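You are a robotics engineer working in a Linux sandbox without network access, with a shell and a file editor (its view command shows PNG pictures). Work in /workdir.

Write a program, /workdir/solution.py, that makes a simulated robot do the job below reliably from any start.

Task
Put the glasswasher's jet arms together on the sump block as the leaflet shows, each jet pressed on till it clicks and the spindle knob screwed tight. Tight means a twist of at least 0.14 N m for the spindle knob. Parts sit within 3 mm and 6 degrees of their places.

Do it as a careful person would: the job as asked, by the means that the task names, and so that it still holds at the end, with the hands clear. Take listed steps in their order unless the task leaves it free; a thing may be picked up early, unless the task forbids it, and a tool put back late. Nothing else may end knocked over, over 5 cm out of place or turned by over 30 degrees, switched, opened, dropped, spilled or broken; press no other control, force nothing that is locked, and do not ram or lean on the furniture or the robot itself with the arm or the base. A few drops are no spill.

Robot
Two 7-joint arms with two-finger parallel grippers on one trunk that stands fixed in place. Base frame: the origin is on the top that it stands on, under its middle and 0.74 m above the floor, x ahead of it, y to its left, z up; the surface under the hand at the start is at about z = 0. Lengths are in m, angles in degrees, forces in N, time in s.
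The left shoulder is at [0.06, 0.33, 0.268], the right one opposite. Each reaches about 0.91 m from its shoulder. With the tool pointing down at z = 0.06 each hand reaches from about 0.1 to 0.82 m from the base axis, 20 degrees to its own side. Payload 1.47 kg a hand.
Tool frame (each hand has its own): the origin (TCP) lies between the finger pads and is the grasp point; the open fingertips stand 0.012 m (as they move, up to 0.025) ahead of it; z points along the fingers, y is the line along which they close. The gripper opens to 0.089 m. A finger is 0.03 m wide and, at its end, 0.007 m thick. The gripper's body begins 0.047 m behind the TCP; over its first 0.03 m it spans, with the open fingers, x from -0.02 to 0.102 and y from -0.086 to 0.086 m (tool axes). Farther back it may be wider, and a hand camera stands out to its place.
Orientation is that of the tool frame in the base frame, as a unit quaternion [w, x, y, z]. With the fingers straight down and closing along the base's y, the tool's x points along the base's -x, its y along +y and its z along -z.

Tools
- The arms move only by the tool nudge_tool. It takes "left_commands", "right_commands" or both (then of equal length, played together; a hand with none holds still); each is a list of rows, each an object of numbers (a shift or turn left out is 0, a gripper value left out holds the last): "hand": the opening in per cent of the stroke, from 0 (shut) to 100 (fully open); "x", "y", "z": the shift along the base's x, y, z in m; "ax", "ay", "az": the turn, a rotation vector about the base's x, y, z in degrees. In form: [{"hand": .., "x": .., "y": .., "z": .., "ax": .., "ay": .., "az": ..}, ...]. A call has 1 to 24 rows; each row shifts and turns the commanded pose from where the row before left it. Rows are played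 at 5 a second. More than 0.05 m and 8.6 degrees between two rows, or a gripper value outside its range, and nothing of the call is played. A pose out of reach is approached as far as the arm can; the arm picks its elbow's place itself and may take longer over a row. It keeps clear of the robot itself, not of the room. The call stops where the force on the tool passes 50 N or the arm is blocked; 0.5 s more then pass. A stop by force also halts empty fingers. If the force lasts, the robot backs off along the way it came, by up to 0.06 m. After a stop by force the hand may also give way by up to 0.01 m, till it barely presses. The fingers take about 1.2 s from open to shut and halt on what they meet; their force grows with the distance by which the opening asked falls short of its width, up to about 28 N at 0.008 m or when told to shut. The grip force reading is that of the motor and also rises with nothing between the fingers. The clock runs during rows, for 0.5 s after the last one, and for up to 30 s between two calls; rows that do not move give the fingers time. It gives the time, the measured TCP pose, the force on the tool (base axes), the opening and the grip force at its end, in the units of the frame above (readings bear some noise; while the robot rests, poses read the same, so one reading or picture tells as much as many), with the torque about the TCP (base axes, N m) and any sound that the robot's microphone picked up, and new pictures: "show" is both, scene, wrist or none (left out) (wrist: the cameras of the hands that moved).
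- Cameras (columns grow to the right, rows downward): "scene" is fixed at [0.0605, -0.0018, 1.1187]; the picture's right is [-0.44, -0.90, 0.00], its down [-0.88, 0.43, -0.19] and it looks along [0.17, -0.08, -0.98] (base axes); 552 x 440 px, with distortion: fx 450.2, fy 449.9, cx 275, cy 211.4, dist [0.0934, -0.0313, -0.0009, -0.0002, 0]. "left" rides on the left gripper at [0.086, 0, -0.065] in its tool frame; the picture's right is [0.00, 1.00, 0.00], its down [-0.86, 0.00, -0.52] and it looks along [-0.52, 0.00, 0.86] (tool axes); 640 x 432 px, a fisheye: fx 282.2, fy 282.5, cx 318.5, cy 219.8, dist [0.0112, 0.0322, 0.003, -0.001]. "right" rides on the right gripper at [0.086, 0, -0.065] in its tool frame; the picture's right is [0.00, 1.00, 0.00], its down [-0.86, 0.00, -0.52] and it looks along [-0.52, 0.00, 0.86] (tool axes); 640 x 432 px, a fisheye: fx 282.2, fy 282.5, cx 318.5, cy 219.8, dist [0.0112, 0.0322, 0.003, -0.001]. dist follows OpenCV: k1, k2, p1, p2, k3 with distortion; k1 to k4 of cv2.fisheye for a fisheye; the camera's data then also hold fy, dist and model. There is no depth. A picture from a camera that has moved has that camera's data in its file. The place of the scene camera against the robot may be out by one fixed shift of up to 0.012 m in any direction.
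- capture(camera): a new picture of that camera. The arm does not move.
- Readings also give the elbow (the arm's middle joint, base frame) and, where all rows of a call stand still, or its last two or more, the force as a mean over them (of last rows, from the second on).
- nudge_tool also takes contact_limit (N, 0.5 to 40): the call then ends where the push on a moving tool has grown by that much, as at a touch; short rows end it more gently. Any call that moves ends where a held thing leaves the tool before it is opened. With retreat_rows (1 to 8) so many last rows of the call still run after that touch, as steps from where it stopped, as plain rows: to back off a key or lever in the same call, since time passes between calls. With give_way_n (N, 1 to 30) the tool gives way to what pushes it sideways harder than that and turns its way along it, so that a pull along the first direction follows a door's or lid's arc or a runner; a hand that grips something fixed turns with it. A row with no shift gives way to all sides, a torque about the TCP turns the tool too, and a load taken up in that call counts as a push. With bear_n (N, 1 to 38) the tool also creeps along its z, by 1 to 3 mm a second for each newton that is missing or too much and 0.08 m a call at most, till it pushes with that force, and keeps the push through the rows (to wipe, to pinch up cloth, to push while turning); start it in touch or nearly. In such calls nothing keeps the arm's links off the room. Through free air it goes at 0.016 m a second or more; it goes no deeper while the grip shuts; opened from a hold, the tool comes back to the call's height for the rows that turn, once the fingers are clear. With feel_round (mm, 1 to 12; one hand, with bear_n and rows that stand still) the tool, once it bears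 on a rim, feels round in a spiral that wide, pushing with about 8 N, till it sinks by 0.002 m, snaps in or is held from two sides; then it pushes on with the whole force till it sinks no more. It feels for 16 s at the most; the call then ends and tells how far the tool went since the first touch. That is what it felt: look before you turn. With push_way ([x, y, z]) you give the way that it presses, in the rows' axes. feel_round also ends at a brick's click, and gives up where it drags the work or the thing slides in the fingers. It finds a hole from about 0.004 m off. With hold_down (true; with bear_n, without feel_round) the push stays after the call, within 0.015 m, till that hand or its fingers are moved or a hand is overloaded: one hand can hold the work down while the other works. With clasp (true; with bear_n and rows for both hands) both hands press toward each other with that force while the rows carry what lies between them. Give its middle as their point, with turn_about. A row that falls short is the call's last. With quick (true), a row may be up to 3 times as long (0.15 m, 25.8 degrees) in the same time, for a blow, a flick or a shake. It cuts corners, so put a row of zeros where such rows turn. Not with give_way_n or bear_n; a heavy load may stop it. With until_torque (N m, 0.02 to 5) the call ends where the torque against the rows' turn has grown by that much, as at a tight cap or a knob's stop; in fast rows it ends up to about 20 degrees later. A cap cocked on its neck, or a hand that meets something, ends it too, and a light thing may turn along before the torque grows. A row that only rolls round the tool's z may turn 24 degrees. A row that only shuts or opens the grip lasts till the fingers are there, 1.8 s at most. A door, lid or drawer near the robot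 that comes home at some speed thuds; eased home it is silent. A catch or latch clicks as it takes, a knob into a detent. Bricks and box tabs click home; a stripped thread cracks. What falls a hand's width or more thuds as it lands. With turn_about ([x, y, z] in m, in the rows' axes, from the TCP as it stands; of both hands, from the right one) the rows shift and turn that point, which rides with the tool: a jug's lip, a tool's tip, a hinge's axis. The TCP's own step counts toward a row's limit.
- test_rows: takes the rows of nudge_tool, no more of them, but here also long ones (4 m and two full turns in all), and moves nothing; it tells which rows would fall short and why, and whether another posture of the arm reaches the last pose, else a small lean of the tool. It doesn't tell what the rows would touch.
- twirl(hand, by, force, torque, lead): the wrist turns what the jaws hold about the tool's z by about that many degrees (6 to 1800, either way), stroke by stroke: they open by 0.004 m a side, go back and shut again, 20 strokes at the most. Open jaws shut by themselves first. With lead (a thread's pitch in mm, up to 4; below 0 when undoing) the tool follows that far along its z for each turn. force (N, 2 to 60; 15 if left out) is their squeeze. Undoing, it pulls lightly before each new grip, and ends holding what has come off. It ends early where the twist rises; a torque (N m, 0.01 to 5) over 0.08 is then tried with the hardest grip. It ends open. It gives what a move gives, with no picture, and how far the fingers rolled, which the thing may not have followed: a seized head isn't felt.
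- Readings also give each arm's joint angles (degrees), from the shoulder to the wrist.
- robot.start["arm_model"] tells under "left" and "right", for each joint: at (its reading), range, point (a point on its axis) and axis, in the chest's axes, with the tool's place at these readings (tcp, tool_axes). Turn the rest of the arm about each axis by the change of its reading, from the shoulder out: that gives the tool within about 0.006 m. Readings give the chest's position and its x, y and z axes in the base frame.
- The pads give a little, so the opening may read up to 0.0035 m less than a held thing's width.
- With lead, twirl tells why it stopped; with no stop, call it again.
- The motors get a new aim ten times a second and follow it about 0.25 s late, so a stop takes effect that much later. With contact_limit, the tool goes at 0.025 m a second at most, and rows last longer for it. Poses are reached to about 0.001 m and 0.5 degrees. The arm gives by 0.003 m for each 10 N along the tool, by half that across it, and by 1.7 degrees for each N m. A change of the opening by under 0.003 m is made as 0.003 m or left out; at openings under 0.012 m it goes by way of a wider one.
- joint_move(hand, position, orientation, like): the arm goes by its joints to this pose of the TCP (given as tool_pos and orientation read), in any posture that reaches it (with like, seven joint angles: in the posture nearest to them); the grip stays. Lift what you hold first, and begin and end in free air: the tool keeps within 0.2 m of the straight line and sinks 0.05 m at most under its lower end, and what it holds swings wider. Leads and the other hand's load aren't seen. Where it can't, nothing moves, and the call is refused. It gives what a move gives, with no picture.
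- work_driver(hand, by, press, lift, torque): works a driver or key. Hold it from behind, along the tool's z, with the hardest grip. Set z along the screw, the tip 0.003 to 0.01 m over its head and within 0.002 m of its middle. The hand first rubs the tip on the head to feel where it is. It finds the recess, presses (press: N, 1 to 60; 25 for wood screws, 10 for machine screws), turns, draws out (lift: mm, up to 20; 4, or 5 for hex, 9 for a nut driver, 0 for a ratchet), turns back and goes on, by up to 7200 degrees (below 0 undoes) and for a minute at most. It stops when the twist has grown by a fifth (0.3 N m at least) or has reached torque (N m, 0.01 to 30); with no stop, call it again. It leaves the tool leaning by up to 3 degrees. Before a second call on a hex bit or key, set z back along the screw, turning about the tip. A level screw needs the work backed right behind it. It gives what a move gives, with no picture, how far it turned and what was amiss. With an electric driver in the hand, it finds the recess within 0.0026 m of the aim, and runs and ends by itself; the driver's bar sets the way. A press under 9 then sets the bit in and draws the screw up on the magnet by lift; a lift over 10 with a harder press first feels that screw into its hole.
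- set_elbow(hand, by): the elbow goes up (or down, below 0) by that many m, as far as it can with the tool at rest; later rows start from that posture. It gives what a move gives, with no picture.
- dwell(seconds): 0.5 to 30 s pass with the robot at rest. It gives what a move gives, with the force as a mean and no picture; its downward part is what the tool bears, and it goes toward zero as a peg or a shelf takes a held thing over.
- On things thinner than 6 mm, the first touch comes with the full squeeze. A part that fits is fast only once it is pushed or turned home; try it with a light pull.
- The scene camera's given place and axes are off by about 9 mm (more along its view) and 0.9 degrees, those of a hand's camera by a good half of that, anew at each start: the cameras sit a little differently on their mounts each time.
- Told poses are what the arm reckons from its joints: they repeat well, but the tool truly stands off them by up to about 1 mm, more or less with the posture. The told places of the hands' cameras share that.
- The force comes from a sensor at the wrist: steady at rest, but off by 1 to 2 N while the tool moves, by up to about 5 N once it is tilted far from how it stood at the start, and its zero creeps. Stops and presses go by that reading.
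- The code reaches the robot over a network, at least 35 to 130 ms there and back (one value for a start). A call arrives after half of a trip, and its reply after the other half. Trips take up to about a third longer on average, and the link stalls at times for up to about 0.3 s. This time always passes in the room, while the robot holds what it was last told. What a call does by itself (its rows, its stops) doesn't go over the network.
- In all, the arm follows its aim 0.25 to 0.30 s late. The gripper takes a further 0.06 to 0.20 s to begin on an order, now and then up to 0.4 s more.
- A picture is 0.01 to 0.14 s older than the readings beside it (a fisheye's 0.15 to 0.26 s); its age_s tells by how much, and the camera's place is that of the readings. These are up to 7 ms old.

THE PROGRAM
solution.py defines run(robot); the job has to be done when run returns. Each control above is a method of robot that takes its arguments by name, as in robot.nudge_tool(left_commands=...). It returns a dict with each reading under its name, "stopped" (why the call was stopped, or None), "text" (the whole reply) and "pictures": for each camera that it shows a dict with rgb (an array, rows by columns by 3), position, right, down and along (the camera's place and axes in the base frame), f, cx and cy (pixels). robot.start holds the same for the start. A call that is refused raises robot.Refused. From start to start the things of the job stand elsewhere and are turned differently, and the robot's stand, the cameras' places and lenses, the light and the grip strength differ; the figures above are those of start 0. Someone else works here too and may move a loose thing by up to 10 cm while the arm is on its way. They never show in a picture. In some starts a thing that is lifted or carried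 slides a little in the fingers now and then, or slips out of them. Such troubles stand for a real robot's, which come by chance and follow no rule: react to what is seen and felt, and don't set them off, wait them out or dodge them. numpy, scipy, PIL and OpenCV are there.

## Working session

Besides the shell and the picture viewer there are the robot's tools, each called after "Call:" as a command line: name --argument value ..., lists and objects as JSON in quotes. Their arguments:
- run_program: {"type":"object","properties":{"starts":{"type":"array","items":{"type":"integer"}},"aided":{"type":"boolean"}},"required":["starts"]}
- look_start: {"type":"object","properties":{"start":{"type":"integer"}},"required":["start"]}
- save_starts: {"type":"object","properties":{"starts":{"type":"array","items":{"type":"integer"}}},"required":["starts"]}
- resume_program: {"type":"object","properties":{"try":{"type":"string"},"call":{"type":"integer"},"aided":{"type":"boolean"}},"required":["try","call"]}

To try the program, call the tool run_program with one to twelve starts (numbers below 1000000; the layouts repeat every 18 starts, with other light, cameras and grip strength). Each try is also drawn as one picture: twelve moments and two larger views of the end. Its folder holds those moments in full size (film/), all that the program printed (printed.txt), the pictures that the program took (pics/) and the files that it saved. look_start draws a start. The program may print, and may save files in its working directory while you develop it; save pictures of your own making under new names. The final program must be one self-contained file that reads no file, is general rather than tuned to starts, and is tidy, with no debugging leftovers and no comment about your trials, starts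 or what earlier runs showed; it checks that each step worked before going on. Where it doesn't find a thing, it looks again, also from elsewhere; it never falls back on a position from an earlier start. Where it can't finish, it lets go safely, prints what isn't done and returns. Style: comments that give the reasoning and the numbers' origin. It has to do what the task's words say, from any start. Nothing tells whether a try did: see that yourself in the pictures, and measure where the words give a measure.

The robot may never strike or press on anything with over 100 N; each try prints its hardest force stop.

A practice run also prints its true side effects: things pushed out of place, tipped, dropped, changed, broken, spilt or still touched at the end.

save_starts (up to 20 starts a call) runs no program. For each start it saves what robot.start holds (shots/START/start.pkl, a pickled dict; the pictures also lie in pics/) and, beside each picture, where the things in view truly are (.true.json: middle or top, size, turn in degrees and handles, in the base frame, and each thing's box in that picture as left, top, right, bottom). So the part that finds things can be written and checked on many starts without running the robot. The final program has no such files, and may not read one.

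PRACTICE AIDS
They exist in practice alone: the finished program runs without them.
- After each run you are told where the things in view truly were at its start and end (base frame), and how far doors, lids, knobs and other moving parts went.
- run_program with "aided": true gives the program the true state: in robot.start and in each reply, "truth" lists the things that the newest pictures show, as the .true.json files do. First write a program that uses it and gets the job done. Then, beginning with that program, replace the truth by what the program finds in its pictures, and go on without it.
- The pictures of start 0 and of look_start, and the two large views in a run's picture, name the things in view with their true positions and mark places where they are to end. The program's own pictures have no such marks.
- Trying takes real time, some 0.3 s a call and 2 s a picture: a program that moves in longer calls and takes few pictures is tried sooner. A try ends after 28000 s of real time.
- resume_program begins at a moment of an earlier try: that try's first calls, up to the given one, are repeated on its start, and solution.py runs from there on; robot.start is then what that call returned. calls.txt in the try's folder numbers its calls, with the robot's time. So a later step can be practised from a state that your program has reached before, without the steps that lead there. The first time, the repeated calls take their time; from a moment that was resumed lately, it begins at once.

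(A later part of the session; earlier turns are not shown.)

```bash
cd /workdir; cat src/j_*.py
```

```text
# ------------------------------------------------------------------------------------- the job

# Where each hand looks from, 0.28 m up: x, y and the way its camera faces. Together they show all
# that the hands can reach. The second round looks past whatever hid a part from the first.
LOOKOUTS = (
    {"left": ((0.35, 0.25, 90), (0.45, 0.10, 0), (0.42, 0.22, 180), (0.30, 0.05, 180), (0.33, 0.05, -90)),
     "right": ((0.33, -0.45, -90), (0.42, -0.20, 0), (0.33, -0.30, 90), (0.30, -0.15, 180),
               (0.42, -0.42, 180))},
    {"left": ((0.40, 0.35, 135), (0.45, 0.28, 45), (0.20, 0.08, -135), (0.45, 0.00, -135)),
     "right": ((0.42, -0.40, -45), (0.20, -0.55, -135), (0.20, -0.08, 135), (0.45, -0.30, 135))})

ATTEMPTS = 6


class Job:
    def __init__(self, robot):
        self.robot = robot
        self.hands = [Hand(robot, side) for side in ("left", "right")]
        self.scene = Scene(self.hands)

    # -- getting about

    def route(self, hand, posture, obstacles):
        """Postures that lead to this one clear of the obstacles, or None."""
        arm, obstacles = hand.arm, obstacles[obstacles[:, 2] > 0.1]
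        boxes = np.vstack([gripper_boxes(hand.width)] + ([load_box(hand.load)] if hand.load else []))

        def room(joints):
            return min(clearance(obstacles, *arm.forward(joints)[:2], boxes),
                       arm_clearance(obstacles, arm, joints))

        def havens(joints):
            """Postures with the same roll in which the wrist has room: drawn in, or out in front."""
            return [[np.r_[joints[0], inner, joints[6]]], [np.r_[joints[0] / 2, joints[1:]]],
                    [np.r_[0, inner, joints[6]]]]

        inner = arm.solve(vec(arm.shoulder[:2] + (0.27, 0), 0.33), pointing_down(180))[1:6]
        start, least = hand.joints, min(0.02, room(hand.joints) - 0.002, room(posture) - 0.002)
        if room(posture) < 0.002:
            return None
        for vias in sorted((a + b for a, b in product([[]] + havens(start), [[]] + havens(posture))), key=len):
            legs = list(zip([start] + vias, vias + [posture]))
            if all(room(joints) >= least for a, b in legs for joints in np.linspace(a, b, 14)):
                # A swing has to keep near the straight line, so a long one is made in parts.
                return [joints for a, b in legs
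                        for joints in np.linspace(a, b, 2 + int(abs(a[0] - b[0]) / 1.2))[1:]]
        return None

    def swing(self, hand, posture, obstacles):
        if np.abs(hand.joints - posture).max() < 0.02:
            return True
        route = [posture] if obstacles is None else self.route(hand, posture, obstacles)
        return route is not None and all(hand.swing(joints) for joints in route)

    def travel(self, hand, posture):
        """Parks the other arm and goes to a posture at travel height; tells whether it got there."""
        scene, idle = self.scene, self.scene.other(hand)
        # Before the first look nothing is known, but nothing on the bench is as high as the hands.
        if scene.fixed is None:
            return self.swing(idle, scene.parked[idle], None) and self.swing(hand, posture, None)
        self.swing(idle, scene.parked[idle], scene.obstacles(idle))
        return self.swing(hand, posture, scene.obstacles(hand))

    def go_over(self, ways):
        """Travels to the first of the approaches that the robot accepts, and gives it."""
        refused = []
        for way in ways:
            # What the robot refuses at one pose, it also refuses within 5 cm and 25 degrees of it.
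            if any(way.hand is other.hand and apart(way.pos, other.pos) < 0.05
                   and np.trace(way.rot.T @ other.rot) > 2.8 for other in refused):
                continue
            if self.travel(way.hand, way.posture):
                if not way.hand.load:
                    way.hand.set_opening(way.opening)
                if way.hand.reaches((way.pos, way.rot)):
                    return way
            refused.append(way)
            if len(refused) == 8:
                break
        return None

    def rise(self, hand):
        """Draws a hand back along its own axis to travel height."""
        posture = posture_over(hand.arm, *hand.aim)
        if hand.pos[2] < TRAVEL_HEIGHTS[-1] - 0.005:
            top = hand.arm.forward(posture)[0] if posture is not None else vec(hand.pos[:2], 0.25)
            hand.try_move(top)

    # -- looking

    def look_round(self, lookouts):
        """Pictures from the lookouts. The first round also calibrates each hand's camera."""
        views, first = [], self.scene.fixed is None
        for hand in self.hands:
            own = []
            for (x, y, yaw), opening in zip(lookouts[hand.side], (1, 0.55, 0.25, 1, 1)):
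                posture = hand.arm.solve(vec(x, y, 0.28), pointing_down(yaw))
                if posture is not None and self.travel(hand, posture):
                    hand.set_opening(STROKE * (opening if first else 1))
                    own.append(hand.look())
            if first:
                hand.mount = calibrate(own)
                for view in own:
                    view.set_mount(hand.mount)
            views += own
        return views

    def survey(self):
        """Finds the block and all the loose parts, looking again from elsewhere if need be."""
        scene, views = self.scene, []
        for lookouts in LOOKOUTS:
            views += self.look_round(lookouts)
            found = scene.find_all(views)
            if found and not scene.missing():
                return
        if not found:
            raise Trouble("the sump block or the leaflet is not to be seen")

    def check_load(self, hand, view):
        """Measures how the load sits between the fingers; gives the picture of what lies beyond."""
        held, axes = hand.held(), turn("z", yaw_of(hand.rot))
        turns = (0, 0, 0) if isinstance(held.kind, Round) else (0, 0.5, 2)
        seen, worth = fit_thing([view], held, (0.002, 0.0004, 0, *turns), axes=axes)
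        hand.hold(seen)
        return view.past([seen])

    def measure_block(self, view, edges=edges_of, span=0.006):
        turns = 1 if edges is edges_of else 0
        return fit_thing([view.past(view.screens + self.scene.fitted())], self.scene.block,
                         (0.002, 0.002, 0, 0, 0, turns), span and ((0, span, 0.001), (1, span, 0.001)), edges=edges)

    def measure_arm(self, step, view, swing):
        """Measures how a mounted arm is turned, which it does freely; gives the arm as it stands."""
        scene, seat = self.scene, self.scene.seat(step)
        arm, worth = fit_thing([view.past(view.screens + scene.fitted(step))], seat,
                               (0.001, 0.002, 0, 0, 0, 3), axes=seat.rot,
                               search=((1, 0.003, 0.001), (5, swing, swing / 12)))
        if worth < 0.3:
            raise Trouble(f"the {step.kind.name} is not where it was")
        scene.turned[step] += wrap(arm.yaw - seat.yaw)
        return arm

    def check_block(self, view):
        """Makes sure from travel height that the block still stands where it stood."""
        if self.measure_block(view, span=0)[1] < 0.2:
            raise Trouble("the block is not where it was")

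    # -- taking and leaving

    def pick(self, part, way):
        """Takes a part, unless a close look calls for a new plan; tells whether it did."""
        hand, kind = way.hand, part.kind
        grip = 0 if part.fallen else kind.grip
        # With the fingertips 7 cm up nothing on the bench can touch them, even if it has moved.
        hand.move(way.back(0.07 - grip), way.rot)
        seen = find_again(hand.look(), part)
        if not seen:
            raise Trouble(f"the {kind.name} is not where it was")
        same = seen.rot[:, 2] @ part.rot[:, 2] > math.cos(math.radians(15))
        spin = turn("z", wrap(seen.yaw - part.yaw))
        way.pos, way.rot = seen.pos + spin @ (way.pos - part.pos), spin @ way.rot
        part.pos, part.rot = seen.pos, seen.rot
        if not same or not hand.reaches((way.pos, way.rot)):
            self.rise(hand)
            return False
        if not part.fallen:
            part.rot = turn("z", yaw_of(way.rot))       # its x is taken to run along the camera's view
        hand.lean = round(lean_of(way.rot))
        hand.move(way.back(surface(part)[:, 2].max() + 0.005 - grip), way.rot)
        if not hand.try_move(way.pos, way.rot, contact_limit=5) and hand.pos[2] > way.pos[2] + 0.002:
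            raise Trouble(f"the fingers met something beside the {kind.name}")
        hand.set_opening(0)
        self.scene.loose.remove(part)
        hand.hold(part)
        hand.load.pos[1] = 0        # the jaws centre it
        hand.move(way.back(0.05))
        self.check_load(hand, hand.look())
        self.rise(hand)
        return True

    def let_go(self, hand):
        part, hand.load = hand.held(), None
        hand.set_opening(2 * part.kind.radius + 0.011)
        return part

    def set_down(self, hand, lean, holds):
        """Leaves the load on a free place from which one of the `holds` can take it."""
        way = self.go_over(self.scene.ways_to_set_down(hand, lean, holds))
        if not way:
            raise Trouble(f"there is no free place for the {hand.load.kind.name}")
        hand.move(way.back(0.015), way.rot)
        hand.move(way.pos + 0.008 * UP)
        hand.lower(0.010, 3, step=0.002)
        self.scene.loose.append(settled(self.let_go(hand)))
        self.rise(hand)

    def follow(self, plans, holds):
        """Follows the first plan that the robot accepts; gives the hand if that keeps the part."""
        for part, ways, landing in plans:
            way = self.go_over(ways)
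            if way:
                if self.pick(part, way) and landing is not None:
                    self.set_down(way.hand, landing, holds)
                return way.hand if way.hand.load else None
        raise Trouble("no hand can take the part")

    def fetch(self, step):
        """Takes a part for this step in such a way that it can be fitted; gives the hand."""
        holds = self.scene.holds_for(step)
        if not holds or not self.scene.parts(step.kind):
            raise Trouble(f"no {step.kind.name} is to be seen" if holds else "no hand reaches the seat")
        # A part that has landed upside down has to be turned three times.
        for _ in range(8):
            hand = self.follow(self.scene.plans_to_fetch(step, holds), holds)
            if hand:
                return hand
        raise Trouble(f"the {step.kind.name} does not come to stand where a hand can take it")

    # -- fitting

    def bring(self, hand, step, pos, yaw=None):
        """Moves the load's foot to a place, tilted as its step needs it."""
        tilt = self.scene.tilt(step)
        yaw = bearing(tilt.T @ hand.held().rot[:, 0]) if yaw is None else yaw
        hand.move(*tool_pose(hand.load, pos, yaw, tilt))

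    def sink(self, hand, level):
        """Lowers the load till its foot is on `level`, feeling for the way where it catches."""
        start = hand.pos
        for _ in range(4):
            hand.lower(hand.held().pos[2] - level + 0.001, 4)
            if hand.held().pos[2] > level + 0.003:
                hand.play([{}] * 3, bear_n=10, feel_round=3, push_way=[0, 0, -1])
            # The hole is never that far from where it was seen: the load has slipped off instead.
            if apart(hand.pos, start) > 0.006:
                break
            if hand.held().pos[2] < level + 0.003:
                return
        raise Trouble(f"the {hand.load.kind.name} does not go in")

    def put_in_well(self, hand, step):
        scene = self.scene
        self.check_block(self.check_load(hand, hand.look()))
        self.bring(hand, step, vec(scene.seat(step).pos[:2], step.entry + 0.02))
        block, worth = self.measure_block(self.check_load(hand, hand.look()))
        if worth > 0.25:
            scene.block = block
        self.bring(hand, step, vec(scene.seat(step).pos[:2], step.entry + 0.005))
        self.sink(hand, step.level)

    def centre_on_spindle(self, hand, step):
        scene, is_arm = self.scene, isinstance(step.kind, JetArm)
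        over, yaw = vec(scene.block.pos[:2], step.entry + 0.02), hand.held().yaw
        # The load would hide the spindle, so it is first held ahead of it or, if long, beside it.
        offsets = [(0.02, 0, 0)] * (not is_arm) + [(0.02, 0.035, 0), (0.02, -0.035, 0), (0, 0, 0)]
        for offset in offsets:
            pose = tool_pose(hand.load, over + turn("z", yaw) @ offset, yaw)
            if clearance(scene.obstacles(hand), *pose, gripper_boxes(hand.width)) > 0.005 and hand.reaches(pose):
                hand.move(*pose)
                break
        view = self.check_load(hand, hand.look())
        block, worth = self.measure_block(view, spindle_edges, 0.004)
        if worth < 0.35:
            raise Trouble("the spindle is not where it was")
        scene.block = block
        if is_arm:
            yaw += wrap(scene.seat(step).yaw - yaw, 180)
        self.bring(hand, step, vec(block.pos[:2], step.entry + 0.005), yaw)

    def slip_on_spindle(self, hand, step):
        self.centre_on_spindle(hand, step)
        self.sink(hand, step.release)
        # The part has half a millimetre of play, so it tells the spindle's place better than a look.
        self.scene.block.pos = hand.held().pos * (1, 1, 0)

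    def screw_on(self, hand, step):
        self.centre_on_spindle(hand, step)
        hand.lower(0.015, 4)
        over_foot = hand.pos[2] - hand.held().pos[2]
        # The job asks for 0.14 N m, and the wrist's reading is good to about 0.04. The thread is
        # M8, with 1.25 mm a turn, and takes about six turns.
        for _ in range(6):
            if hand.twirl(torque=0.24, lead=1.25):
                break
        else:
            raise Trouble("the knob does not get tight")
        print("knob foot", hand.pos[2] - over_foot)

    def find_nipple(self, hand, step):
        """Looks at the nipple from close by; gives the place where the jet's foot belongs."""
        scene = self.scene
        # Held over its neighbours and a little ahead, the jet hides nothing of the nipple.
        self.bring(hand, step, scene.seat(step).pos + 0.024 * UP + 0.012 * heading(yaw_of(hand.rot)))
        view = self.check_load(hand, hand.look())
        arm = find_crescent(view, self.measure_arm(step.arm, view, 3), step.x)
        near, worth = fit_thing([view.past(view.screens + scene.fitted(step.arm) + [scene.spindle()])], arm,
                                (0.0005, 0.001, 0, 0, 0, 0), axes=arm.rot,
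                                edges=lambda thing, view: nipple_edges(thing, step.x, view))
        return (near if worth > 0.35 else arm).carry(vec(step.x, 0, arm.kind.height))

    def press_on(self, hand, step):
        """Puts a jet over its nipple and presses as hard as the grip bears."""
        view = self.check_load(hand, hand.look())
        self.check_block(view)
        self.measure_arm(step.arm, view, 15)
        # Across the arm a picture is exact; along it, it may miss by as much as the socket allows.
        for along in (0, 0.0015, -0.0015):
            foot = self.find_nipple(hand, step) + along * self.scene.seat(step).rot[:, 0]
            self.bring(hand, step, foot + 0.020 * UP)
            self.bring(hand, step, foot + 0.009 * UP)
            depth = hand.held().pos[2] - step.release
            # At about 24 N the jet would slide between the pads.
            snapped, sunk = hand.press_home(depth + 0.002, 16)
            if snapped:
                self.scene.clicked.append(step)
            # Over the nipple it ends within 2 mm of its seat; on top of it, 5 mm or more.
            if snapped or abs(depth - sunk) < 0.003:
                return
            hand.move(vec(hand.aim[0][:2], hand.aim[0][2] + sunk + 0.011))
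        raise Trouble(f"the {step.kind.name} does not go over its nipple")

    def tamp(self, step):
        """Presses a jet that sits on its nipple home with the shut fingertips."""
        scene = self.scene
        way = self.go_over(scene.ways_to_tamp(step))
        if not way:
            raise Trouble(f"no hand reaches the {step.kind.name}")
        hand, planned = way.hand, scene.seat(step)
        self.measure_arm(step.arm, hand.look(), 15)
        over = way.pos + (step.level - step.release + 0.008) * UP
        for _ in range(3):
            hand.move(over + 0.02 * UP + scene.seat(step).pos - planned.pos, way.rot)
            jet, worth = fit_thing([hand.look()], scene.seat(step), (0.002, 0.002, 0.001, 0, 0, 0),
                                   ((0, 0.004, 0.001), (1, 0.004, 0.001)))
            if worth < 0.35:
                scene.done.remove(step)
                raise Trouble(f"the {step.kind.name} has come off its nipple")
            hand.set_opening(0)
            hand.move(over + (jet.pos - planned.pos) * (1, 1, 0))
            # Clicks take up to about 30 N, and at 45 N the robot counts its arm as blocked.
            if hand.press_home(step.level - step.release + 0.010, 38)[0]:
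                scene.clicked.append(step)
                return self.rise(hand)
            hand.move(hand.aim[0] + 0.025 * UP)
            hand.set_opening(way.opening)
        raise Trouble(f"the {step.kind.name} does not click")

    def clear_ahead(self, step):
        """Before an arm goes on, moves the parts that it would hang over."""
        for part in self.scene.in_the_way(step) if isinstance(step.kind, JetArm) else ():
            holds = self.scene.holds_for([later for later in STEPS if later.kind is part.kind][-1])
            for _ in range(3):
                if holds and part in self.scene.loose:
                    self.follow(self.scene.plans_to_shift(part), holds)

    def place(self, step):
        scene = self.scene
        self.clear_ahead(step)
        hand = self.fetch(step)
        way = self.go_over(scene.ways_to_seat(step, hand, hand.load))
        if not way:
            scene.barred.add((step, hand, hand.lean))
            raise Trouble(f"the {step.kind.name} cannot be brought to its seat")
        if step.arm:
            self.press_on(hand, step)
        elif step.kind in WELLS:
            self.put_in_well(hand, step)
        elif step.kind is KNOB:
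            self.screw_on(hand, step)
        else:
            self.slip_on_spindle(hand, step)
        if hand.load:
            self.let_go(hand)
        scene.done.append(step)
        hand.move(hand.aim[0] + 0.06 * way_out(hand.rot))
        if not step.arm:
            self.check_seated(step, hand.look())
        self.rise(hand)

    def fit(self, step):
        if step not in self.scene.done:
            self.place(step)
        if step.arm and step not in self.scene.clicked:
            self.tamp(step)

    def check_seated(self, step, view):
        seat = self.scene.seat(step)
        part, worth = fit_thing([view.past(self.scene.fitted(step))], seat, (0.0005, 0.0005, 0.002, 0, 0, 0))

    def square(self, step):
        """Turns a mounted arm back to its place by closing the fingers loosely round one end."""
        scene = self.scene
        for _ in range(4):
            way = self.go_over(scene.ways_to_straddle(step))
            if not way:
                raise Trouble(f"no hand reaches the {step.kind.name}")
            hand = way.hand
            # Measured in one picture, the block and the arm share the camera's errors.
            view = hand.look()
            self.check_block(view)
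            block, _ = self.measure_block(view)
            off = wrap(self.measure_arm(step, view, 15).yaw - block.yaw - step.yaw, 180)
            print("off", off)
            # The outermost jets are 3 mm off their places once the arm is 1.4 degrees off its own.
            if abs(off) < 0.7:
                return
            hand.move(way.back(0.04), way.rot)
            arm = self.measure_arm(step, hand.look(), 3)
            arm.rot = turn("z", -off) @ arm.rot
            along, aside, _ = arm.local(way.pos)
            pos = way.pos - aside * arm.rot[:, 1]
            hand.move(pos + 0.035 * UP)
            if hand.try_move(pos, contact_limit=4):
                # The arm is widest at the fingers' inner edges; 1 mm of play keeps them from squeezing.
                hand.set_opening(step.kind.width_at(abs(along) - 0.016) + 0.001)
                hand.set_opening(way.opening)
                scene.turned[step] -= off
            self.rise(hand)
        raise Trouble(f"the {step.kind.name} does not stay in its place")

    # -- the whole

    def free_hands(self):
        for hand in self.hands:
            self.rise(hand)
            if hand.load:
                self.set_down(hand, hand.lean, [(hand, 0)])

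    def insist(self, action, step):
        """Tries a step again after trouble, each time with empty hands and a fresh look round."""
        for attempt in range(ATTEMPTS):
            try:
                if attempt or not self.scene.block:
                    self.free_hands()
                    self.survey()
                action(step)
                return True
            except (Trouble, self.robot.Refused) as trouble:
                print(f"Trouble: {trouble}.")
        return False

    def retire(self):
        """Leaves both hands empty and folded away."""
        try:
            self.free_hands()
        except Trouble as trouble:
            print(f"Trouble: {trouble}.")
        for hand in self.hands if self.scene.block else ():
            self.swing(hand, self.scene.parked[hand], self.scene.obstacles(hand))

    def carry_out(self):
        tasks = [(self.fit, step) for step in STEPS if step not in self.scene.done] + [(self.square, WASH), (self.square, RINSE)]
        while tasks and self.insist(*tasks[0]):
            del tasks[0]
        self.retire()
        left = ", ".join(f"{action.__name__} the {step.kind.name}" for action, step in tasks)
        print(f"Not done: {left}." if tasks else "The jet arms are put together.")


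def run(robot):
    Job(robot).carry_out()
```

```bash
cd /workdir; cat dev/slides.py; echo ------; cat dev/replay.py; echo ------; cat dev/lib.py; echo ------; cat dev/st.py; echo -----; cat dev/wrap.py; echo -----; cat dev/wrap2.py; echo ----; cat dev/build.sh dev/blob.py dev/tr.sh dev/seg.sh dev/ed.py
```

```text
# from the truth in aided runs: the held part in the tool frame at each check_load
import re,glob,sys,pickle,numpy as np
from scipy.spatial.transform import Rotation
np.set_printoptions(suppress=True)
for run in sorted(glob.glob('/workdir/runs/'+sys.argv[1]+'*')):
    seqs=[];n=0
    for l in open(run+'/log.txt'):
        if l.startswith('  #'): n=int(l[3:].split()[0])
        if l.startswith('FIT pick'): seqs.append([])
        if 'contact_limit' in l and seqs and len(seqs[-1])>1: seqs.append([None])
        m=re.match(r'FIT check_load (.*?) d\[.*worth ([\d.]+) free',l)
        if m and (not seqs[-1] or seqs[-1][0] is not None):
            f=glob.glob(f'{run}/snap_{n:03d}_*.pkl')[0]; h='left' if 'left' in f.split('/')[-1] else 'right'; r=pickle.load(open(f,'rb'))
            q=r[h+'_orientation']; R=Rotation.from_quat([*q[1:],q[0]]).as_matrix(); p=np.array(r[h+'_tool_pos'])
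            c=[t for t in r['truth'] or [] if t['name']==m[1]]
            if not c: continue
            t=min(c,key=lambda t:np.linalg.norm(t['centre']-p)); loc=(t['centre']-p)@R*1e3
            if np.linalg.norm(loc)<70: seqs[-1].append((m[1],n,loc,t.get('tilt'),float(m[2]),r[h+'_width']))
    for s in seqs:
        if len(s)<2 or s[0] is None: continue
        if max(np.abs(e[2]-s[0][2]).max() for e in s)>1.9 or max(e[3] or 0 for e in s)>3:
            print(run[-2:],s[0][0],' | '.join('#%d %s t%s w%.2f'%(e[1],e[2].round(1),e[3],e[4]) for e in s))
------
# rebuilds the inputs of logged fits of an (old style) run
exec(open('/workdir/dev/st.py').read())
KINDS={k.name:k for k in ROUND_KINDS+(WASH_ARM,RINSE_ARM)}
def fits(run):
    n=0;step=None;out=[]
    for l in open(f'/workdir/runs/{run}/log.txt'):
        if l.startswith('  #'): n=int(l[3:].split()[0])
        if l.startswith('STEP'): step=l.split()[1]
        m=re.match(r'FIT (\w+) (.*?) d\[(.*?)\] r\[(.*?)\] at \[(.*?)\] yaw (\S+) worth ([\d.]+)',l)
        if m: out.append(dict(who=m[1],kind=KINDS.get(m[2],m[2]),d=np.array(m[3].split(),float)/1e3,r=np.array(m[4].split(),float),at=np.array(m[5].split(),float)/1e3,yaw=float(m[6]),worth=float(m[7]),n=n,step=step))
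    return out
def true_block(run):
    for f in sorted(glob.glob(f'/workdir/runs/{run}/snap_*.pkl'))[:40]:
        for t in pickle.load(open(f,'rb'))['truth'] or []:
            if t['name']=='sump block': return standing('block',(*t['centre'][:2],0),-90)
    job,_=scene_of(run); b=job.scene.block.pos
    return standing('block',(round((b[0]-0.025)/0.05)*0.05+0.025,round((b[1]+0.0175)/0.05)*0.05-0.0175,0),-90)
------
import glob,pickle,time,json,sys
for f in sorted(glob.glob('/workdir/src/*.py')): exec(compile(open(f).read(),f,'exec'))
def mk(r,h,mount=np.zeros(6)):
    q=r[h+'_orientation']; return View(r['pictures'][h],np.array(r[h+'_tool_pos']),Rotation.from_quat([*q[1:],q[0]]).as_matrix(),r[h+'_width'],mount)
def survey_views(run,verbose=False):
    out=[]
    for h in ('left','right'):
        vs=[mk(pickle.load(open(f,'rb')),h) for f in sorted(glob.glob(f'{run}/snap*_{h}_sv.pkl'))]
        m,q=calibrate(vs)
        if verbose: print(run,h,np.round(m*([1e3]*3+[57.3]*3),2),round(q,2))
        for v in vs: v.set_mount(m)
        out+=vs
    return out
def truth(start):
    seen={}
    for c in ['scene','left','right']:
        for th in json.load(open(f'/workdir/shots/{start%18}/pics/000_{c}.true.json'))['things']: seen[(th['name'],tuple(th['centre']))]=th
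    return list(seen.values())
def save(name,im): cv2.imwrite(f'/workdir/view/{name}.png',np.clip(im,0,255).astype(np.uint8)[...,::-1] if im.ndim==3 else np.clip(im,0,255).astype(np.uint8))
import re
def mounts(run):
    out={}
    for l in open(run+'/log.txt'):
        m=re.match(r'mount (\w+) \[(.*)\]',l)
        if m: out[m[1]]=np.array(m[2].split(),float)/([1e3]*3+[57.3]*3)
    return out
def snap(run,n,mrun=None):
    f=glob.glob(f'{run}/snap_{n:03d}_*.pkl')[0]; h='left' if 'left' in f.split('/')[-1] else 'right'
    r=pickle.load(open(f,'rb')); v=mk(r,h,mounts(mrun or run)[h]); v.truth=r.get('truth'); v.raw=r['pictures'][h]['rgb']; return v
def crop(v,at,size=90,zoom=4,things=(),gain=1.5,edges=None):
    u,w=v.project(np.array(at,float)).astype(int); pad=cv2.copyMakeBorder(v.raw,300,300,300,300,cv2.BORDER_CONSTANT)
    sx,sy=(size,size) if np.isscalar(size) else size
    im=pad[w+300-sy:w+300+sy,u+300-sx:u+300+sx].astype(np.float32)
    im=(255*np.clip(im*gain/255,0,1)**0.8).astype(np.uint8); im=cv2.resize(im,None,fx=zoom,fy=zoom,interpolation=cv2.INTER_CUBIC)
    for t in things:
        e=t.carry((edges or edges_of)(t,v))[:,0]; e=e[v.sees(e)]
        for p in v.project(e): cv2.circle(im,(int(((p[0]-u+sx+0.5)*zoom-0.5)*4),int(((p[1]-w+sy+0.5)*zoom-0.5)*4)),4,(255,0,255),-1,cv2.LINE_AA,2)
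    return im
------
exec(open('/workdir/dev/lib.py').read())
src=open('/workdir/dev/wrap.py').read(); import pickle as _pickle
exec(src[src.index('def _enc'):src.index('def save_state')])
class R: pass
def scene_of(run,tag='sv'):
    s=int(re.search(r'start(\d+)',run)[1]); r=R(); r.start=pickle.load(open(f'/workdir/shots/{s%18}/start.pkl','rb'))
    job=Job(r); d=_dec(pickle.load(open(f'/workdir/runs/{run}/state_{tag}.pkl','rb'))); sc=job.scene
    for h,(m,l) in zip(job.hands,d.pop('hands')): h.mount,h.load=m,l
    sc.done=[STEPS[i] for i in d.pop('done')]; sc.turned={STEPS[i]:v for i,v in d.pop('turned').items()}; d['fixed']=d['fixed'].astype(float); sc.__dict__.update(d); f=sc.fixed[sc.fixed[:,3]==0]; sc.fixed=np.vstack([fixtures(job.hands,(f[:,0].max(),f[:,1].min(),f[:,1].max())),surface(sc.leaflet)]); sc.parked={h:parking(h,sc.fixed) for h in job.hands}
    return job,s
np.set_printoptions(suppress=True,linewidth=200)
-----


# ---- development wrapper: logs calls, keeps pictures with their poses
import sys as _sys, pickle as _pickle, time as _time, traceback as _tb
class _Proxy:
    def __init__(s, robot):
        s._r = robot; s.start = robot.start; s.Refused = robot.Refused; s.n = 0; s.last = robot.start; s.shots = 0; s.truth = None
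    def __getattr__(s, name):
        f = getattr(s._r, name)
        def call(**kw):
            s.n += 1
            h = kw.get('hand') or kw.get('camera') or ('left' if 'left_commands' in kw else 'right')
            short = {k: v for k, v in kw.items() if not k.endswith('commands') and k not in ('hand', 'orientation', 'camera', 'like')}
            if 'position' in short: short['position'] = np.round(short['position'], 3).tolist()
            rows = kw.get(h + '_commands')
            if rows is not None:
                tot = {k: round(sum(r.get(k, 0) for r in rows) * (1000 if len(k) == 1 else 1), 1) for k in ('x', 'y', 'z', 'ax', 'ay', 'az')}
                short['rows'] = '%d %s' % (len(rows), ' '.join('%s%+g' % kv for kv in tot.items() if kv[1])) + ''.join(' hand=%.0f' % r['hand'] for r in rows if 'hand' in r)
            try: r = f(**kw)
            except s.Refused as e:
                print('  #%d %s %s %s REFUSED %s' % (s.n, name, h, short, e)); raise
            if name == 'capture':
                d = {k: v for k, v in s.last.items() if k not in ('pictures', 'arm_model')}; d['pictures'] = r['pictures']; d['truth'] = s.truth = r.get('truth')
                _pickle.dump(d, open('snap_%03d_%s.pkl' % (s.n, h), 'wb')); print('  #%d capture %s' % (s.n, h))
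            elif name == 'test_rows':
                if 'fall short' in r['text']: print('  #%d test_rows %s %s: %s' % (s.n, h, short, r['text'][:300]))
            else:
                s.last = r
                extra = {k: v for k, v in r.items() if not k.startswith(('left_', 'right_', 'chest', 'left joints', 'right joints', 'stopped', 'head')) and k not in ('text', 'pictures', 'time_s', 'stopped', 'truth', 'taken')}
                print('  #%d %s %s %s -> %s F%s T%s w%.1f g%.0f t%.0f %s %s' % (s.n, name.split('_')[0], h[0], short, np.round(np.array(r[h + '_tool_pos']) * 1000, 1).tolist(), r[h + '_contact_force'], np.round(r[h + '_torque'], 2).tolist(), r[h + '_width'] * 1000, r[h + '_grasp_force'], r['time_s'], (r['stopped'] or '').split('; the commanded')[0].replace('the force on the tool changed by as much as was asked', 'TOUCH').replace('stopped in row', 'row').replace(' (left hand)', '').replace(' (right hand)', ''), extra or ''))
                if VERBOSE and (name in ('twirl',) or 'feel_round' in kw or 'bear_n' in kw): print('     TEXT', [l for l in r['text'].split('\n') if not l.startswith(('head', 'left_', 'right_', 'chest', 'time_s', 'left joints', 'right joints'))])
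            _sys.stdout.flush()
            return r
        return call
VERBOSE = False
_inner = run
def run(robot):
    np.set_printoptions(suppress=True, linewidth=200)
    out = _sys.stdout; _sys.stdout = open('log.txt', 'w'); t0 = _time.process_time()
    try: _inner(_Proxy(robot))
    except SystemError: pass
    except Exception:
        _tb.print_exc(file=_sys.stdout); print('CRASH', _tb.format_exc()[-250:], file=out)
    print('cpu %.0f' % (_time.process_time() - t0)); _sys.stdout.flush(); _sys.stdout = out


def _enc(t):
    if isinstance(t, Thing): return ('THING', getattr(t.kind, 'name', t.kind), t.pos, t.rot)
    if isinstance(t, (Round, JetArm)): return ('KIND', t.name)
    if isinstance(t, (list, tuple)): return type(t)(_enc(x) for x in t)
    if isinstance(t, dict): return {k: _enc(v) for k, v in t.items()}
    return t
def _dec(t):
    K = {k.name: k for k in ROUND_KINDS + (WASH_ARM, RINSE_ARM)}
    if isinstance(t, tuple) and len(t) == 4 and isinstance(t[0], str) and t[0] == 'THING': return Thing(K.get(t[1], t[1]), t[2], t[3])
    if isinstance(t, tuple) and len(t) == 3 and isinstance(t[0], str): return Thing(K.get(t[0], t[0]), t[1], t[2])
    if isinstance(t, tuple) and len(t) == 2 and isinstance(t[0], str) and t[0] == 'KIND': return K[t[1]]
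    if isinstance(t, (list, tuple)): return type(t)(_dec(x) for x in t)
    if isinstance(t, dict): return {k: _dec(v) for k, v in t.items()}
    return t
def save_state(job, tag):
    d = dict(job.__dict__); d.pop('robot', None); d['hands'] = [(h.mount, h.load) for h in job.hands]
    _pickle.dump(_enc(d), open('state_%s.pkl' % tag, 'wb')); print('STATE', tag, 'after call', job.hands[0].robot.n)
def load_state(job, blob):
    d = _dec(_pickle.loads(blob))
    for h, (m, l) in zip(job.hands, d.pop('hands')):
        h.mount, h.load = m, l; print('mount', h.side, np.round(m * ([1e3] * 3 + [57.3] * 3), 2))
    job.__dict__.update(d)
-----


# ---- development hooks: log every fit, keep the state after each step
_fit_thing = fit_thing
def fit_thing(views, thing, spread, search=(), axes=np.eye(3), edges=edges_of):
    new, worth = _fit_thing(views, thing, spread, search, axes, edges)
    who = _sys._getframe(1).f_code.co_name
    if who not in ('<listcomp>', 'find_block', 'find_jet_arm'):
        extra = ''
        if who == 'check_load':
            fr, w2 = _fit_thing(views, thing, (0.003, 0.0004, 0.003, 0, 4, spread[5]), (), axes, edges)
            v = views[0]; l = fr.seen_from(v.tool_pos, v.tool_rot)
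            extra = 'free %s tilt %.1f w%.2f' % ((l.pos * 1e3).round(1), Rotation.from_matrix(thing.rot.T @ fr.rot).as_rotvec(degrees=True)[1], w2)
        print('FIT %s %s d%s r%s at %s yaw %.1f worth %.2f %s' % (who, getattr(thing.kind, 'name', thing.kind), (((new.pos - thing.pos) @ axes) * 1e3).round(1), Rotation.from_matrix(thing.rot.T @ new.rot).as_rotvec(degrees=True).round(1), (new.pos * 1e3).round(1), new.yaw, worth, extra))
    return new, worth
_calibrate = calibrate
def calibrate(views):
    m = _calibrate(views); print('CAL', np.round(m * ([1e3] * 3 + [57.3] * 3), 2)); return m
def _save(job, tag):
    sc = job.scene; ix = lambda s: STEPS.index(s)
    d = {k: v for k, v in sc.__dict__.items() if k not in ('hands', 'done', 'turned', 'fixed', 'parked', 'barred', 'clicked')}
    d['fixed'] = sc.fixed.astype(np.float32); d['done'] = [ix(s) for s in sc.done]; d['turned'] = {ix(s): v for s, v in sc.turned.items()}; d['hands'] = [(h.mount, h.load) for h in job.hands]
    _pickle.dump(_enc(d), open('state_%s.pkl' % tag, 'wb')); print('STATE', tag, 'after call', job.hands[0].robot.n, 'time', job.hands[0].robot.last['time_s'])
    for h in job.hands:
        if tag == 'sv': print('mount', h.side, np.round(h.mount * ([1e3] * 3 + [57.3] * 3), 3))
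def _load(job, blob):
    d = _dec(_pickle.loads(blob)); sc = job.scene
    for h, (m, l) in zip(job.hands, d.pop('hands')):
        h.mount, h.load = m, l; print('mount', h.side, np.round(m * ([1e3] * 3 + [57.3] * 3), 3))
    sc.done = [STEPS[i] for i in d.pop('done')]; sc.turned = {STEPS[i]: v for i, v in d.pop('turned').items()}; d['fixed'] = d['fixed'].astype(float)
    sc.__dict__.update(d); f = sc.fixed[sc.fixed[:, 3] == 0]; sc.fixed = np.vstack([fixtures(job.hands, (f[:, 0].max(), f[:, 1].min(), f[:, 1].max())), surface(sc.leaflet)]); sc.parked = {h: parking(h, sc.fixed) for h in job.hands}; sc.clicked = [s for s in sc.done if s.arm]
def _hook(name, after=None, before=None):
    f = getattr(Job, name)
    def g(self, *a, **k):
        if before: before(self, *a)
        r = f(self, *a, **k)
        if after: after(self, *a)
        return r
    g.__name__ = name; setattr(Job, name, g)
def _surveyed(job):
    sc = job.scene
    print('SURVEY', '; '.join('%s %s%s' % (getattr(t.kind, 'name', t.kind), (t.pos[:2] * 1e3).round().astype(int), '' if isinstance(t.kind, Round) and t.rot[2, 2] > .9 else ' %.0f' % t.yaw) for t in [sc.block, sc.leaflet] + sc.loose), 'MISSING', [k.name for k in sc.missing()])
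    if not hasattr(job, '_sv'): job._sv = 1; _save(job, 'sv')
    if globals().get('STOP_AT') == 'sv': raise SystemError('stop')
def _stepped(job, step):
    _save(job, str(STEPS.index(step)))
    if globals().get('STOP_AT') == STEPS.index(step): raise SystemError('stop')
_hook('survey', _surveyed)
_hook('fit', _stepped, lambda job, step: print('STEP', STEPS.index(step), step.kind.name, step.x))
_hook('square', None, lambda job, step: print('STEP square', step.kind.name))
_hook('set_down', lambda job, hand, *a: print('LEFT AT', job.scene.loose[-1].pos.round(3), round(job.scene.loose[-1].tilt)), lambda job, hand, lean, *a: print('SETDOWN', hand.load.kind.name, lean))
_hook('tamp', None, lambda job, step: print('TAMP'))
_hook('pick', None, lambda job, part, way: print('PICK', part.kind.name, way.hand.side, part.pos.round(3), 'tilt %.0f yaw %.0f lean %.0f' % (part.tilt, yaw_of(way.rot), lean_of(way.rot))))
_init = Job.__init__
def _init2(self, robot):
    if 'BLOB' in globals(): robot.start.setdefault('arm_model', ARM_MODEL)
    _init(self, robot)
    if 'BLOB' in globals(): _load(self, BLOB); self._sv = 1
Job.__init__ = _init2
VERBOSE = True
----
#!/bin/bash
# build.sh [extra dev files]: concatenates the sources (and dev files) into solution.py
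cd /workdir; cat src/*.py "$@" > solution.py; python -m py_compile solution.py && wc -l solution.py
# blob.py RUN TAG: writes dev/_blob.py with that state and the arm model; prints the call to resume from
import sys,pickle,re
run,tag=sys.argv[1:3]; s=int(re.search(r'start(\d+)',run)[1])
st=pickle.load(open(f'/workdir/shots/{s%18}/start.pkl','rb'))
open('/workdir/dev/_blob.py','w').write('BLOB = %r\nARM_MODEL = %r\n'%(open(f'/workdir/runs/{run}/state_{tag}.pkl','rb').read(),st['arm_model']))
log=open(f'/workdir/runs/{run}/log.txt').read(); t=float(re.search(r'STATE %s after call \d+ time ([\d.]+)'%tag,log)[1])
calls=[c.split() for c in open(f'/workdir/runs/{run}/calls.txt').read().strip().split('\n')]
print('resume at',[c for c in calls if abs(float(c[1])-t)<0.35])
#!/bin/bash
# tr.sh PREFIX : troubles of each run, with the step they came in
cd /workdir/runs; for r in $1*; do echo "== $r $(tail -1 $r/log.txt)"; awk '/^STEP/{s=$2} /^  #/{n=$1} /^Trouble/{sub(/^Trouble: /,""); printf "  [%s %s] %s\n", s, n, $0} /^(Not done|Traceback)/{print "  " substr($0,1,70)}' $r/log.txt; done
#!/bin/bash
# seg.sh RUN A B : compact log between call numbers
awk -v a=$2 -v b=$3 '/^  #/{n=substr($1,2)+0} n>=a && n<=b' /workdir/runs/$1/log.txt | grep -v "rows': '1 '}" | grep -v ' capture ' | sed "s/nudge //; s/{'rows': //; s/'contact_limit'/cl/; s/'rows': //; s/'position': //; s/, / /g; s/'//g; s/}//g; s/ T\[[^]]*\]//; s/ t[0-9]* / /; s/  */ /g" | cut -c1-${W:-170}
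def sub(path, old, new):
    path='/workdir/'+path; s=open(path).read(); assert s.count(old)==1,(path,old,s.count(old)); open(path,'w').write(s.replace(old,new))
def between(path,a,b,new):
    path='/workdir/'+path; s=open(path).read(); i=s.index(a); j=s.index(b,i); open(path,'w').write(s[:i]+new+s[j:])
A,B,C,D,E,F,G,H,I,J=['src/'+n+'.py' for n in 'a_geometry b_kit c_gripper d_view e_shapes f_find g_hand h_room i_scene j_job'.split()]
```

```bash
cd /workdir; python dev/slides.py 018; python dev/slides.py 024; cat dev/loads.py; cat dev/x9.py; grep -h "FIT check_load" runs/018*/log.txt runs/024*/log.txt | awk '{print}' | sed 's/d\[.*worth/worth/' | awk '{print}' | head -5
```

```text
54 blue jet #240 [-0.3 -1.  18.1] t0 w0.68 | #243 [-0.6 -0.8 18.4] t0 w0.83 | #248 [ 1.5 -0.1 22. ] t1 w0.15 | #251 [ 1.   0.4 21.7] t1 w0.35
57 red jet #1128 [ 0.4  1.1 19.3] t89 w0.35 | #1131 [ 0.6  1.2 19.8] t89 w0.38 | #1136 [ 0.3  0.5 19.5] t79 w0.48 | #1139 [-0.1  0.1 19.3] t79 w0.45
57 red jet #1250 [-0.  -0.9 19.4] t90 w0.23 | #1253 [ 0.3 -1.1 19.6] t90 w0.23 | #1258 [ 0.5 -1.  18.9] t92 w0.32 | #1261 [ 0.8 -1.1 19.5] t92 w0.34
58 slip ring #108 [-0.3  0.5 20.3] t0 w0.85 | #111 [-0.   0.3 20.8] t0 w0.84 | #118 [-0.6  0.1 18.2] t1 w0.18
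60 overflow pipe #50 [-0.2 -0.8 31.8] t0 w0.84 | #53 [-0.7 -0.2 31.4] t0 w0.96 | #59 [ 0.1  0.6 32. ] t1 w0.96 | #62 [-0.3 -0.3 28.9] t0 w0.32
61 wash arm #212 [-1.3  0.2 13.1] t0 w0.79 | #215 [-1.4 -0.2 14. ] t0 w0.75 | #222 [-1.7  0.2 17.1] t1 w0.26
65 blue jet #474 [-5.7  1.2 18. ] t135 w0.19 | #477 [-5.9  1.2 18.2] t135 w0.27 | #482 [-5.9  0.9 17.8] t135 w0.35 | #485 [-6.   1.3 18.6] t134 w0.34
65 blue jet #592 [-5.9 -0.5 18.5] t135 w0.21 | #595 [-6.2 -0.1 18.4] t135 w0.36 | #600 [-6.6 -0.4 18.1] t129 w0.44 | #603 [-6.5  0.5 18.3] t131 w0.41
65 blue jet #707 [-8.5 -0.5 19.2] t135 w0.31 | #710 [-8.6  0.1 19.7] t135 w0.29 | #715 [-7.7  0.2 19.1] t130 w0.39 | #718 [-7.9  0.6 19. ] t130 w0.33
# per pick: successive check_load changes (dx, tilt, worth, free z); prints only those that moved
import re,glob,sys,numpy as np
alld={}
for run in sorted(glob.glob('/workdir/runs/'+sys.argv[1]+'*')):
    seqs=[];n=0
    for l in open(run+'/log.txt'):
        if l.startswith('  #'): n=int(l[3:].split()[0])
        if l.startswith('FIT pick'): seqs.append([])
        if 'contact_limit' in l and seqs and len(seqs[-1])>1: seqs.append([None]*50)
        m=re.match(r'FIT check_load (.*?) d\[(.*?)\] r\[(.*?)\].*worth ([\d.]+) free \[(.*?)\] tilt (\S+)',l)
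        if m: seqs[-1].append((m[1],n,float(m[2].split()[0]),float(m[3].split()[1]),float(m[4]),np.array(m[5].split(),float),float(m[3].split()[2])))
    for s in seqs:
        if not s or s[0] is None: continue
        for i,e in enumerate(s): alld.setdefault((e[0],min(i,2)),[]).append(e[2:5])
        if any(abs(e[2])>0.9 or abs(e[3])>4 or e[4]<0.35 for e in s[1:]):
            print(run[-2:],s[0][0],' | '.join('#%d %.1f t%.1f w%.2f z%.1f'%(e[1],e[2],e[3],e[4],e[5][2]) for e in s))
for k in sorted(alld):
    a=np.array(alld[k]); print(k,len(a),'dx med %.1f mad %.2f'%(np.median(a[:,0]),np.median(abs(a[:,0]-np.median(a[:,0])))*1.5),'tilt med %.1f mad %.1f'%(np.median(a[:,1]),np.median(abs(a[:,1]-np.median(a[:,1])))*1.5),'worth %.2f min %.2f'%(np.median(a[:,2]),a[:,2].min()))


def run(robot):
    job = Job(robot); sc = job.scene; job.survey()
    rng = np.random.default_rng(int(abs(sc.block.pos[:2]).sum() * 1e6))
    spots = [vec(x, y, 0) for x in np.arange(0.15, 0.56, 0.02) for y in np.arange(-0.1, 0.42, 0.02)]
    todo = [p for p in sc.loose if isinstance(p.kind, Round) and p.kind is not RING]
    rng.shuffle(todo)
    for part in todo:
        way = job.go_over(w for h in sorted(job.hands, key=lambda h: strain(h, part.pos)) for w in sc.ways_to_pick(part, h, 0))
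        if not way: continue
        h = way.hand
        try:
            if not job.pick(part, way): continue
            ob = sc.obstacles(h); low = ob[ob[:, 2] < 0.2]
            room = np.array([(np.hypot(*(low[:, :2] - s[:2]).T) - low[:, 3]).min() for s in spots])
            for i in np.argsort(-room)[:200:7]:
                lean = rng.uniform(-60, -35)
                poses = [(landing_pose(h.load, spots[i], y, lean)[0] + 0.03 * UP, pointing_down(y, lean), 0) for y in range(0, 360, 30)]
                w = job.go_over(approaches(h, poses, 0.06, ob))
                if w: break
            h.move(w.pos + rng.uniform(0, 0.06) * UP, w.rot)
            p = job.let_go(h); sc.loose.append(standing(p.kind, vec(p.pos[:2], 0))); job.rise(h)
        except Trouble as e: print('T', e); job.rise(h)
    views = job.look_round(LOOKOUTS[0]) + job.look_round(LOOKOUTS[1])
    sc.find_all(views); _save(job, 'drop')
    for part in [p for p in sc.loose if isinstance(p.kind, Round)]:
        print('FOUND', part.kind.name, part.middle.round(3), round(part.tilt), round(part.yaw))
        plans = sc.plans_to_right(part) if part.fallen else sc.plans_to_shift(part)
        way = job.go_over(w for _, ways, _ in plans for w in ways)
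        if not way: print('NOWAY'); continue
        way.hand.move(way.back(0.07), way.rot); way.hand.look(); print('HOVER', robot.n); job.rise(way.hand)
FIT check_load overflow pipe worth 0.76 free [-0.2 -0.  57.8] tilt -0.9 w0.76
FIT check_load overflow pipe worth 0.86 free [-0.5 -0.  58. ] tilt -0.0 w0.87
FIT check_load overflow pipe worth 0.95 free [-0.4 -0.  57.8] tilt -0.1 w0.95
FIT check_load overflow pipe worth 0.96 free [-0.  -0.  57.8] tilt 0.3 w0.99
FIT check_load filter worth 0.60 free [ 0.7 -0.4 54.6] tilt 0.2 w0.57Traceback (most recent call last):
  File "/workdir/dev/slides.py", line 12, in <module>
    if m and (not seqs[-1] or seqs[-1][0] is not None):
                  ~~~~^^^^
IndexError: list index out of range
```

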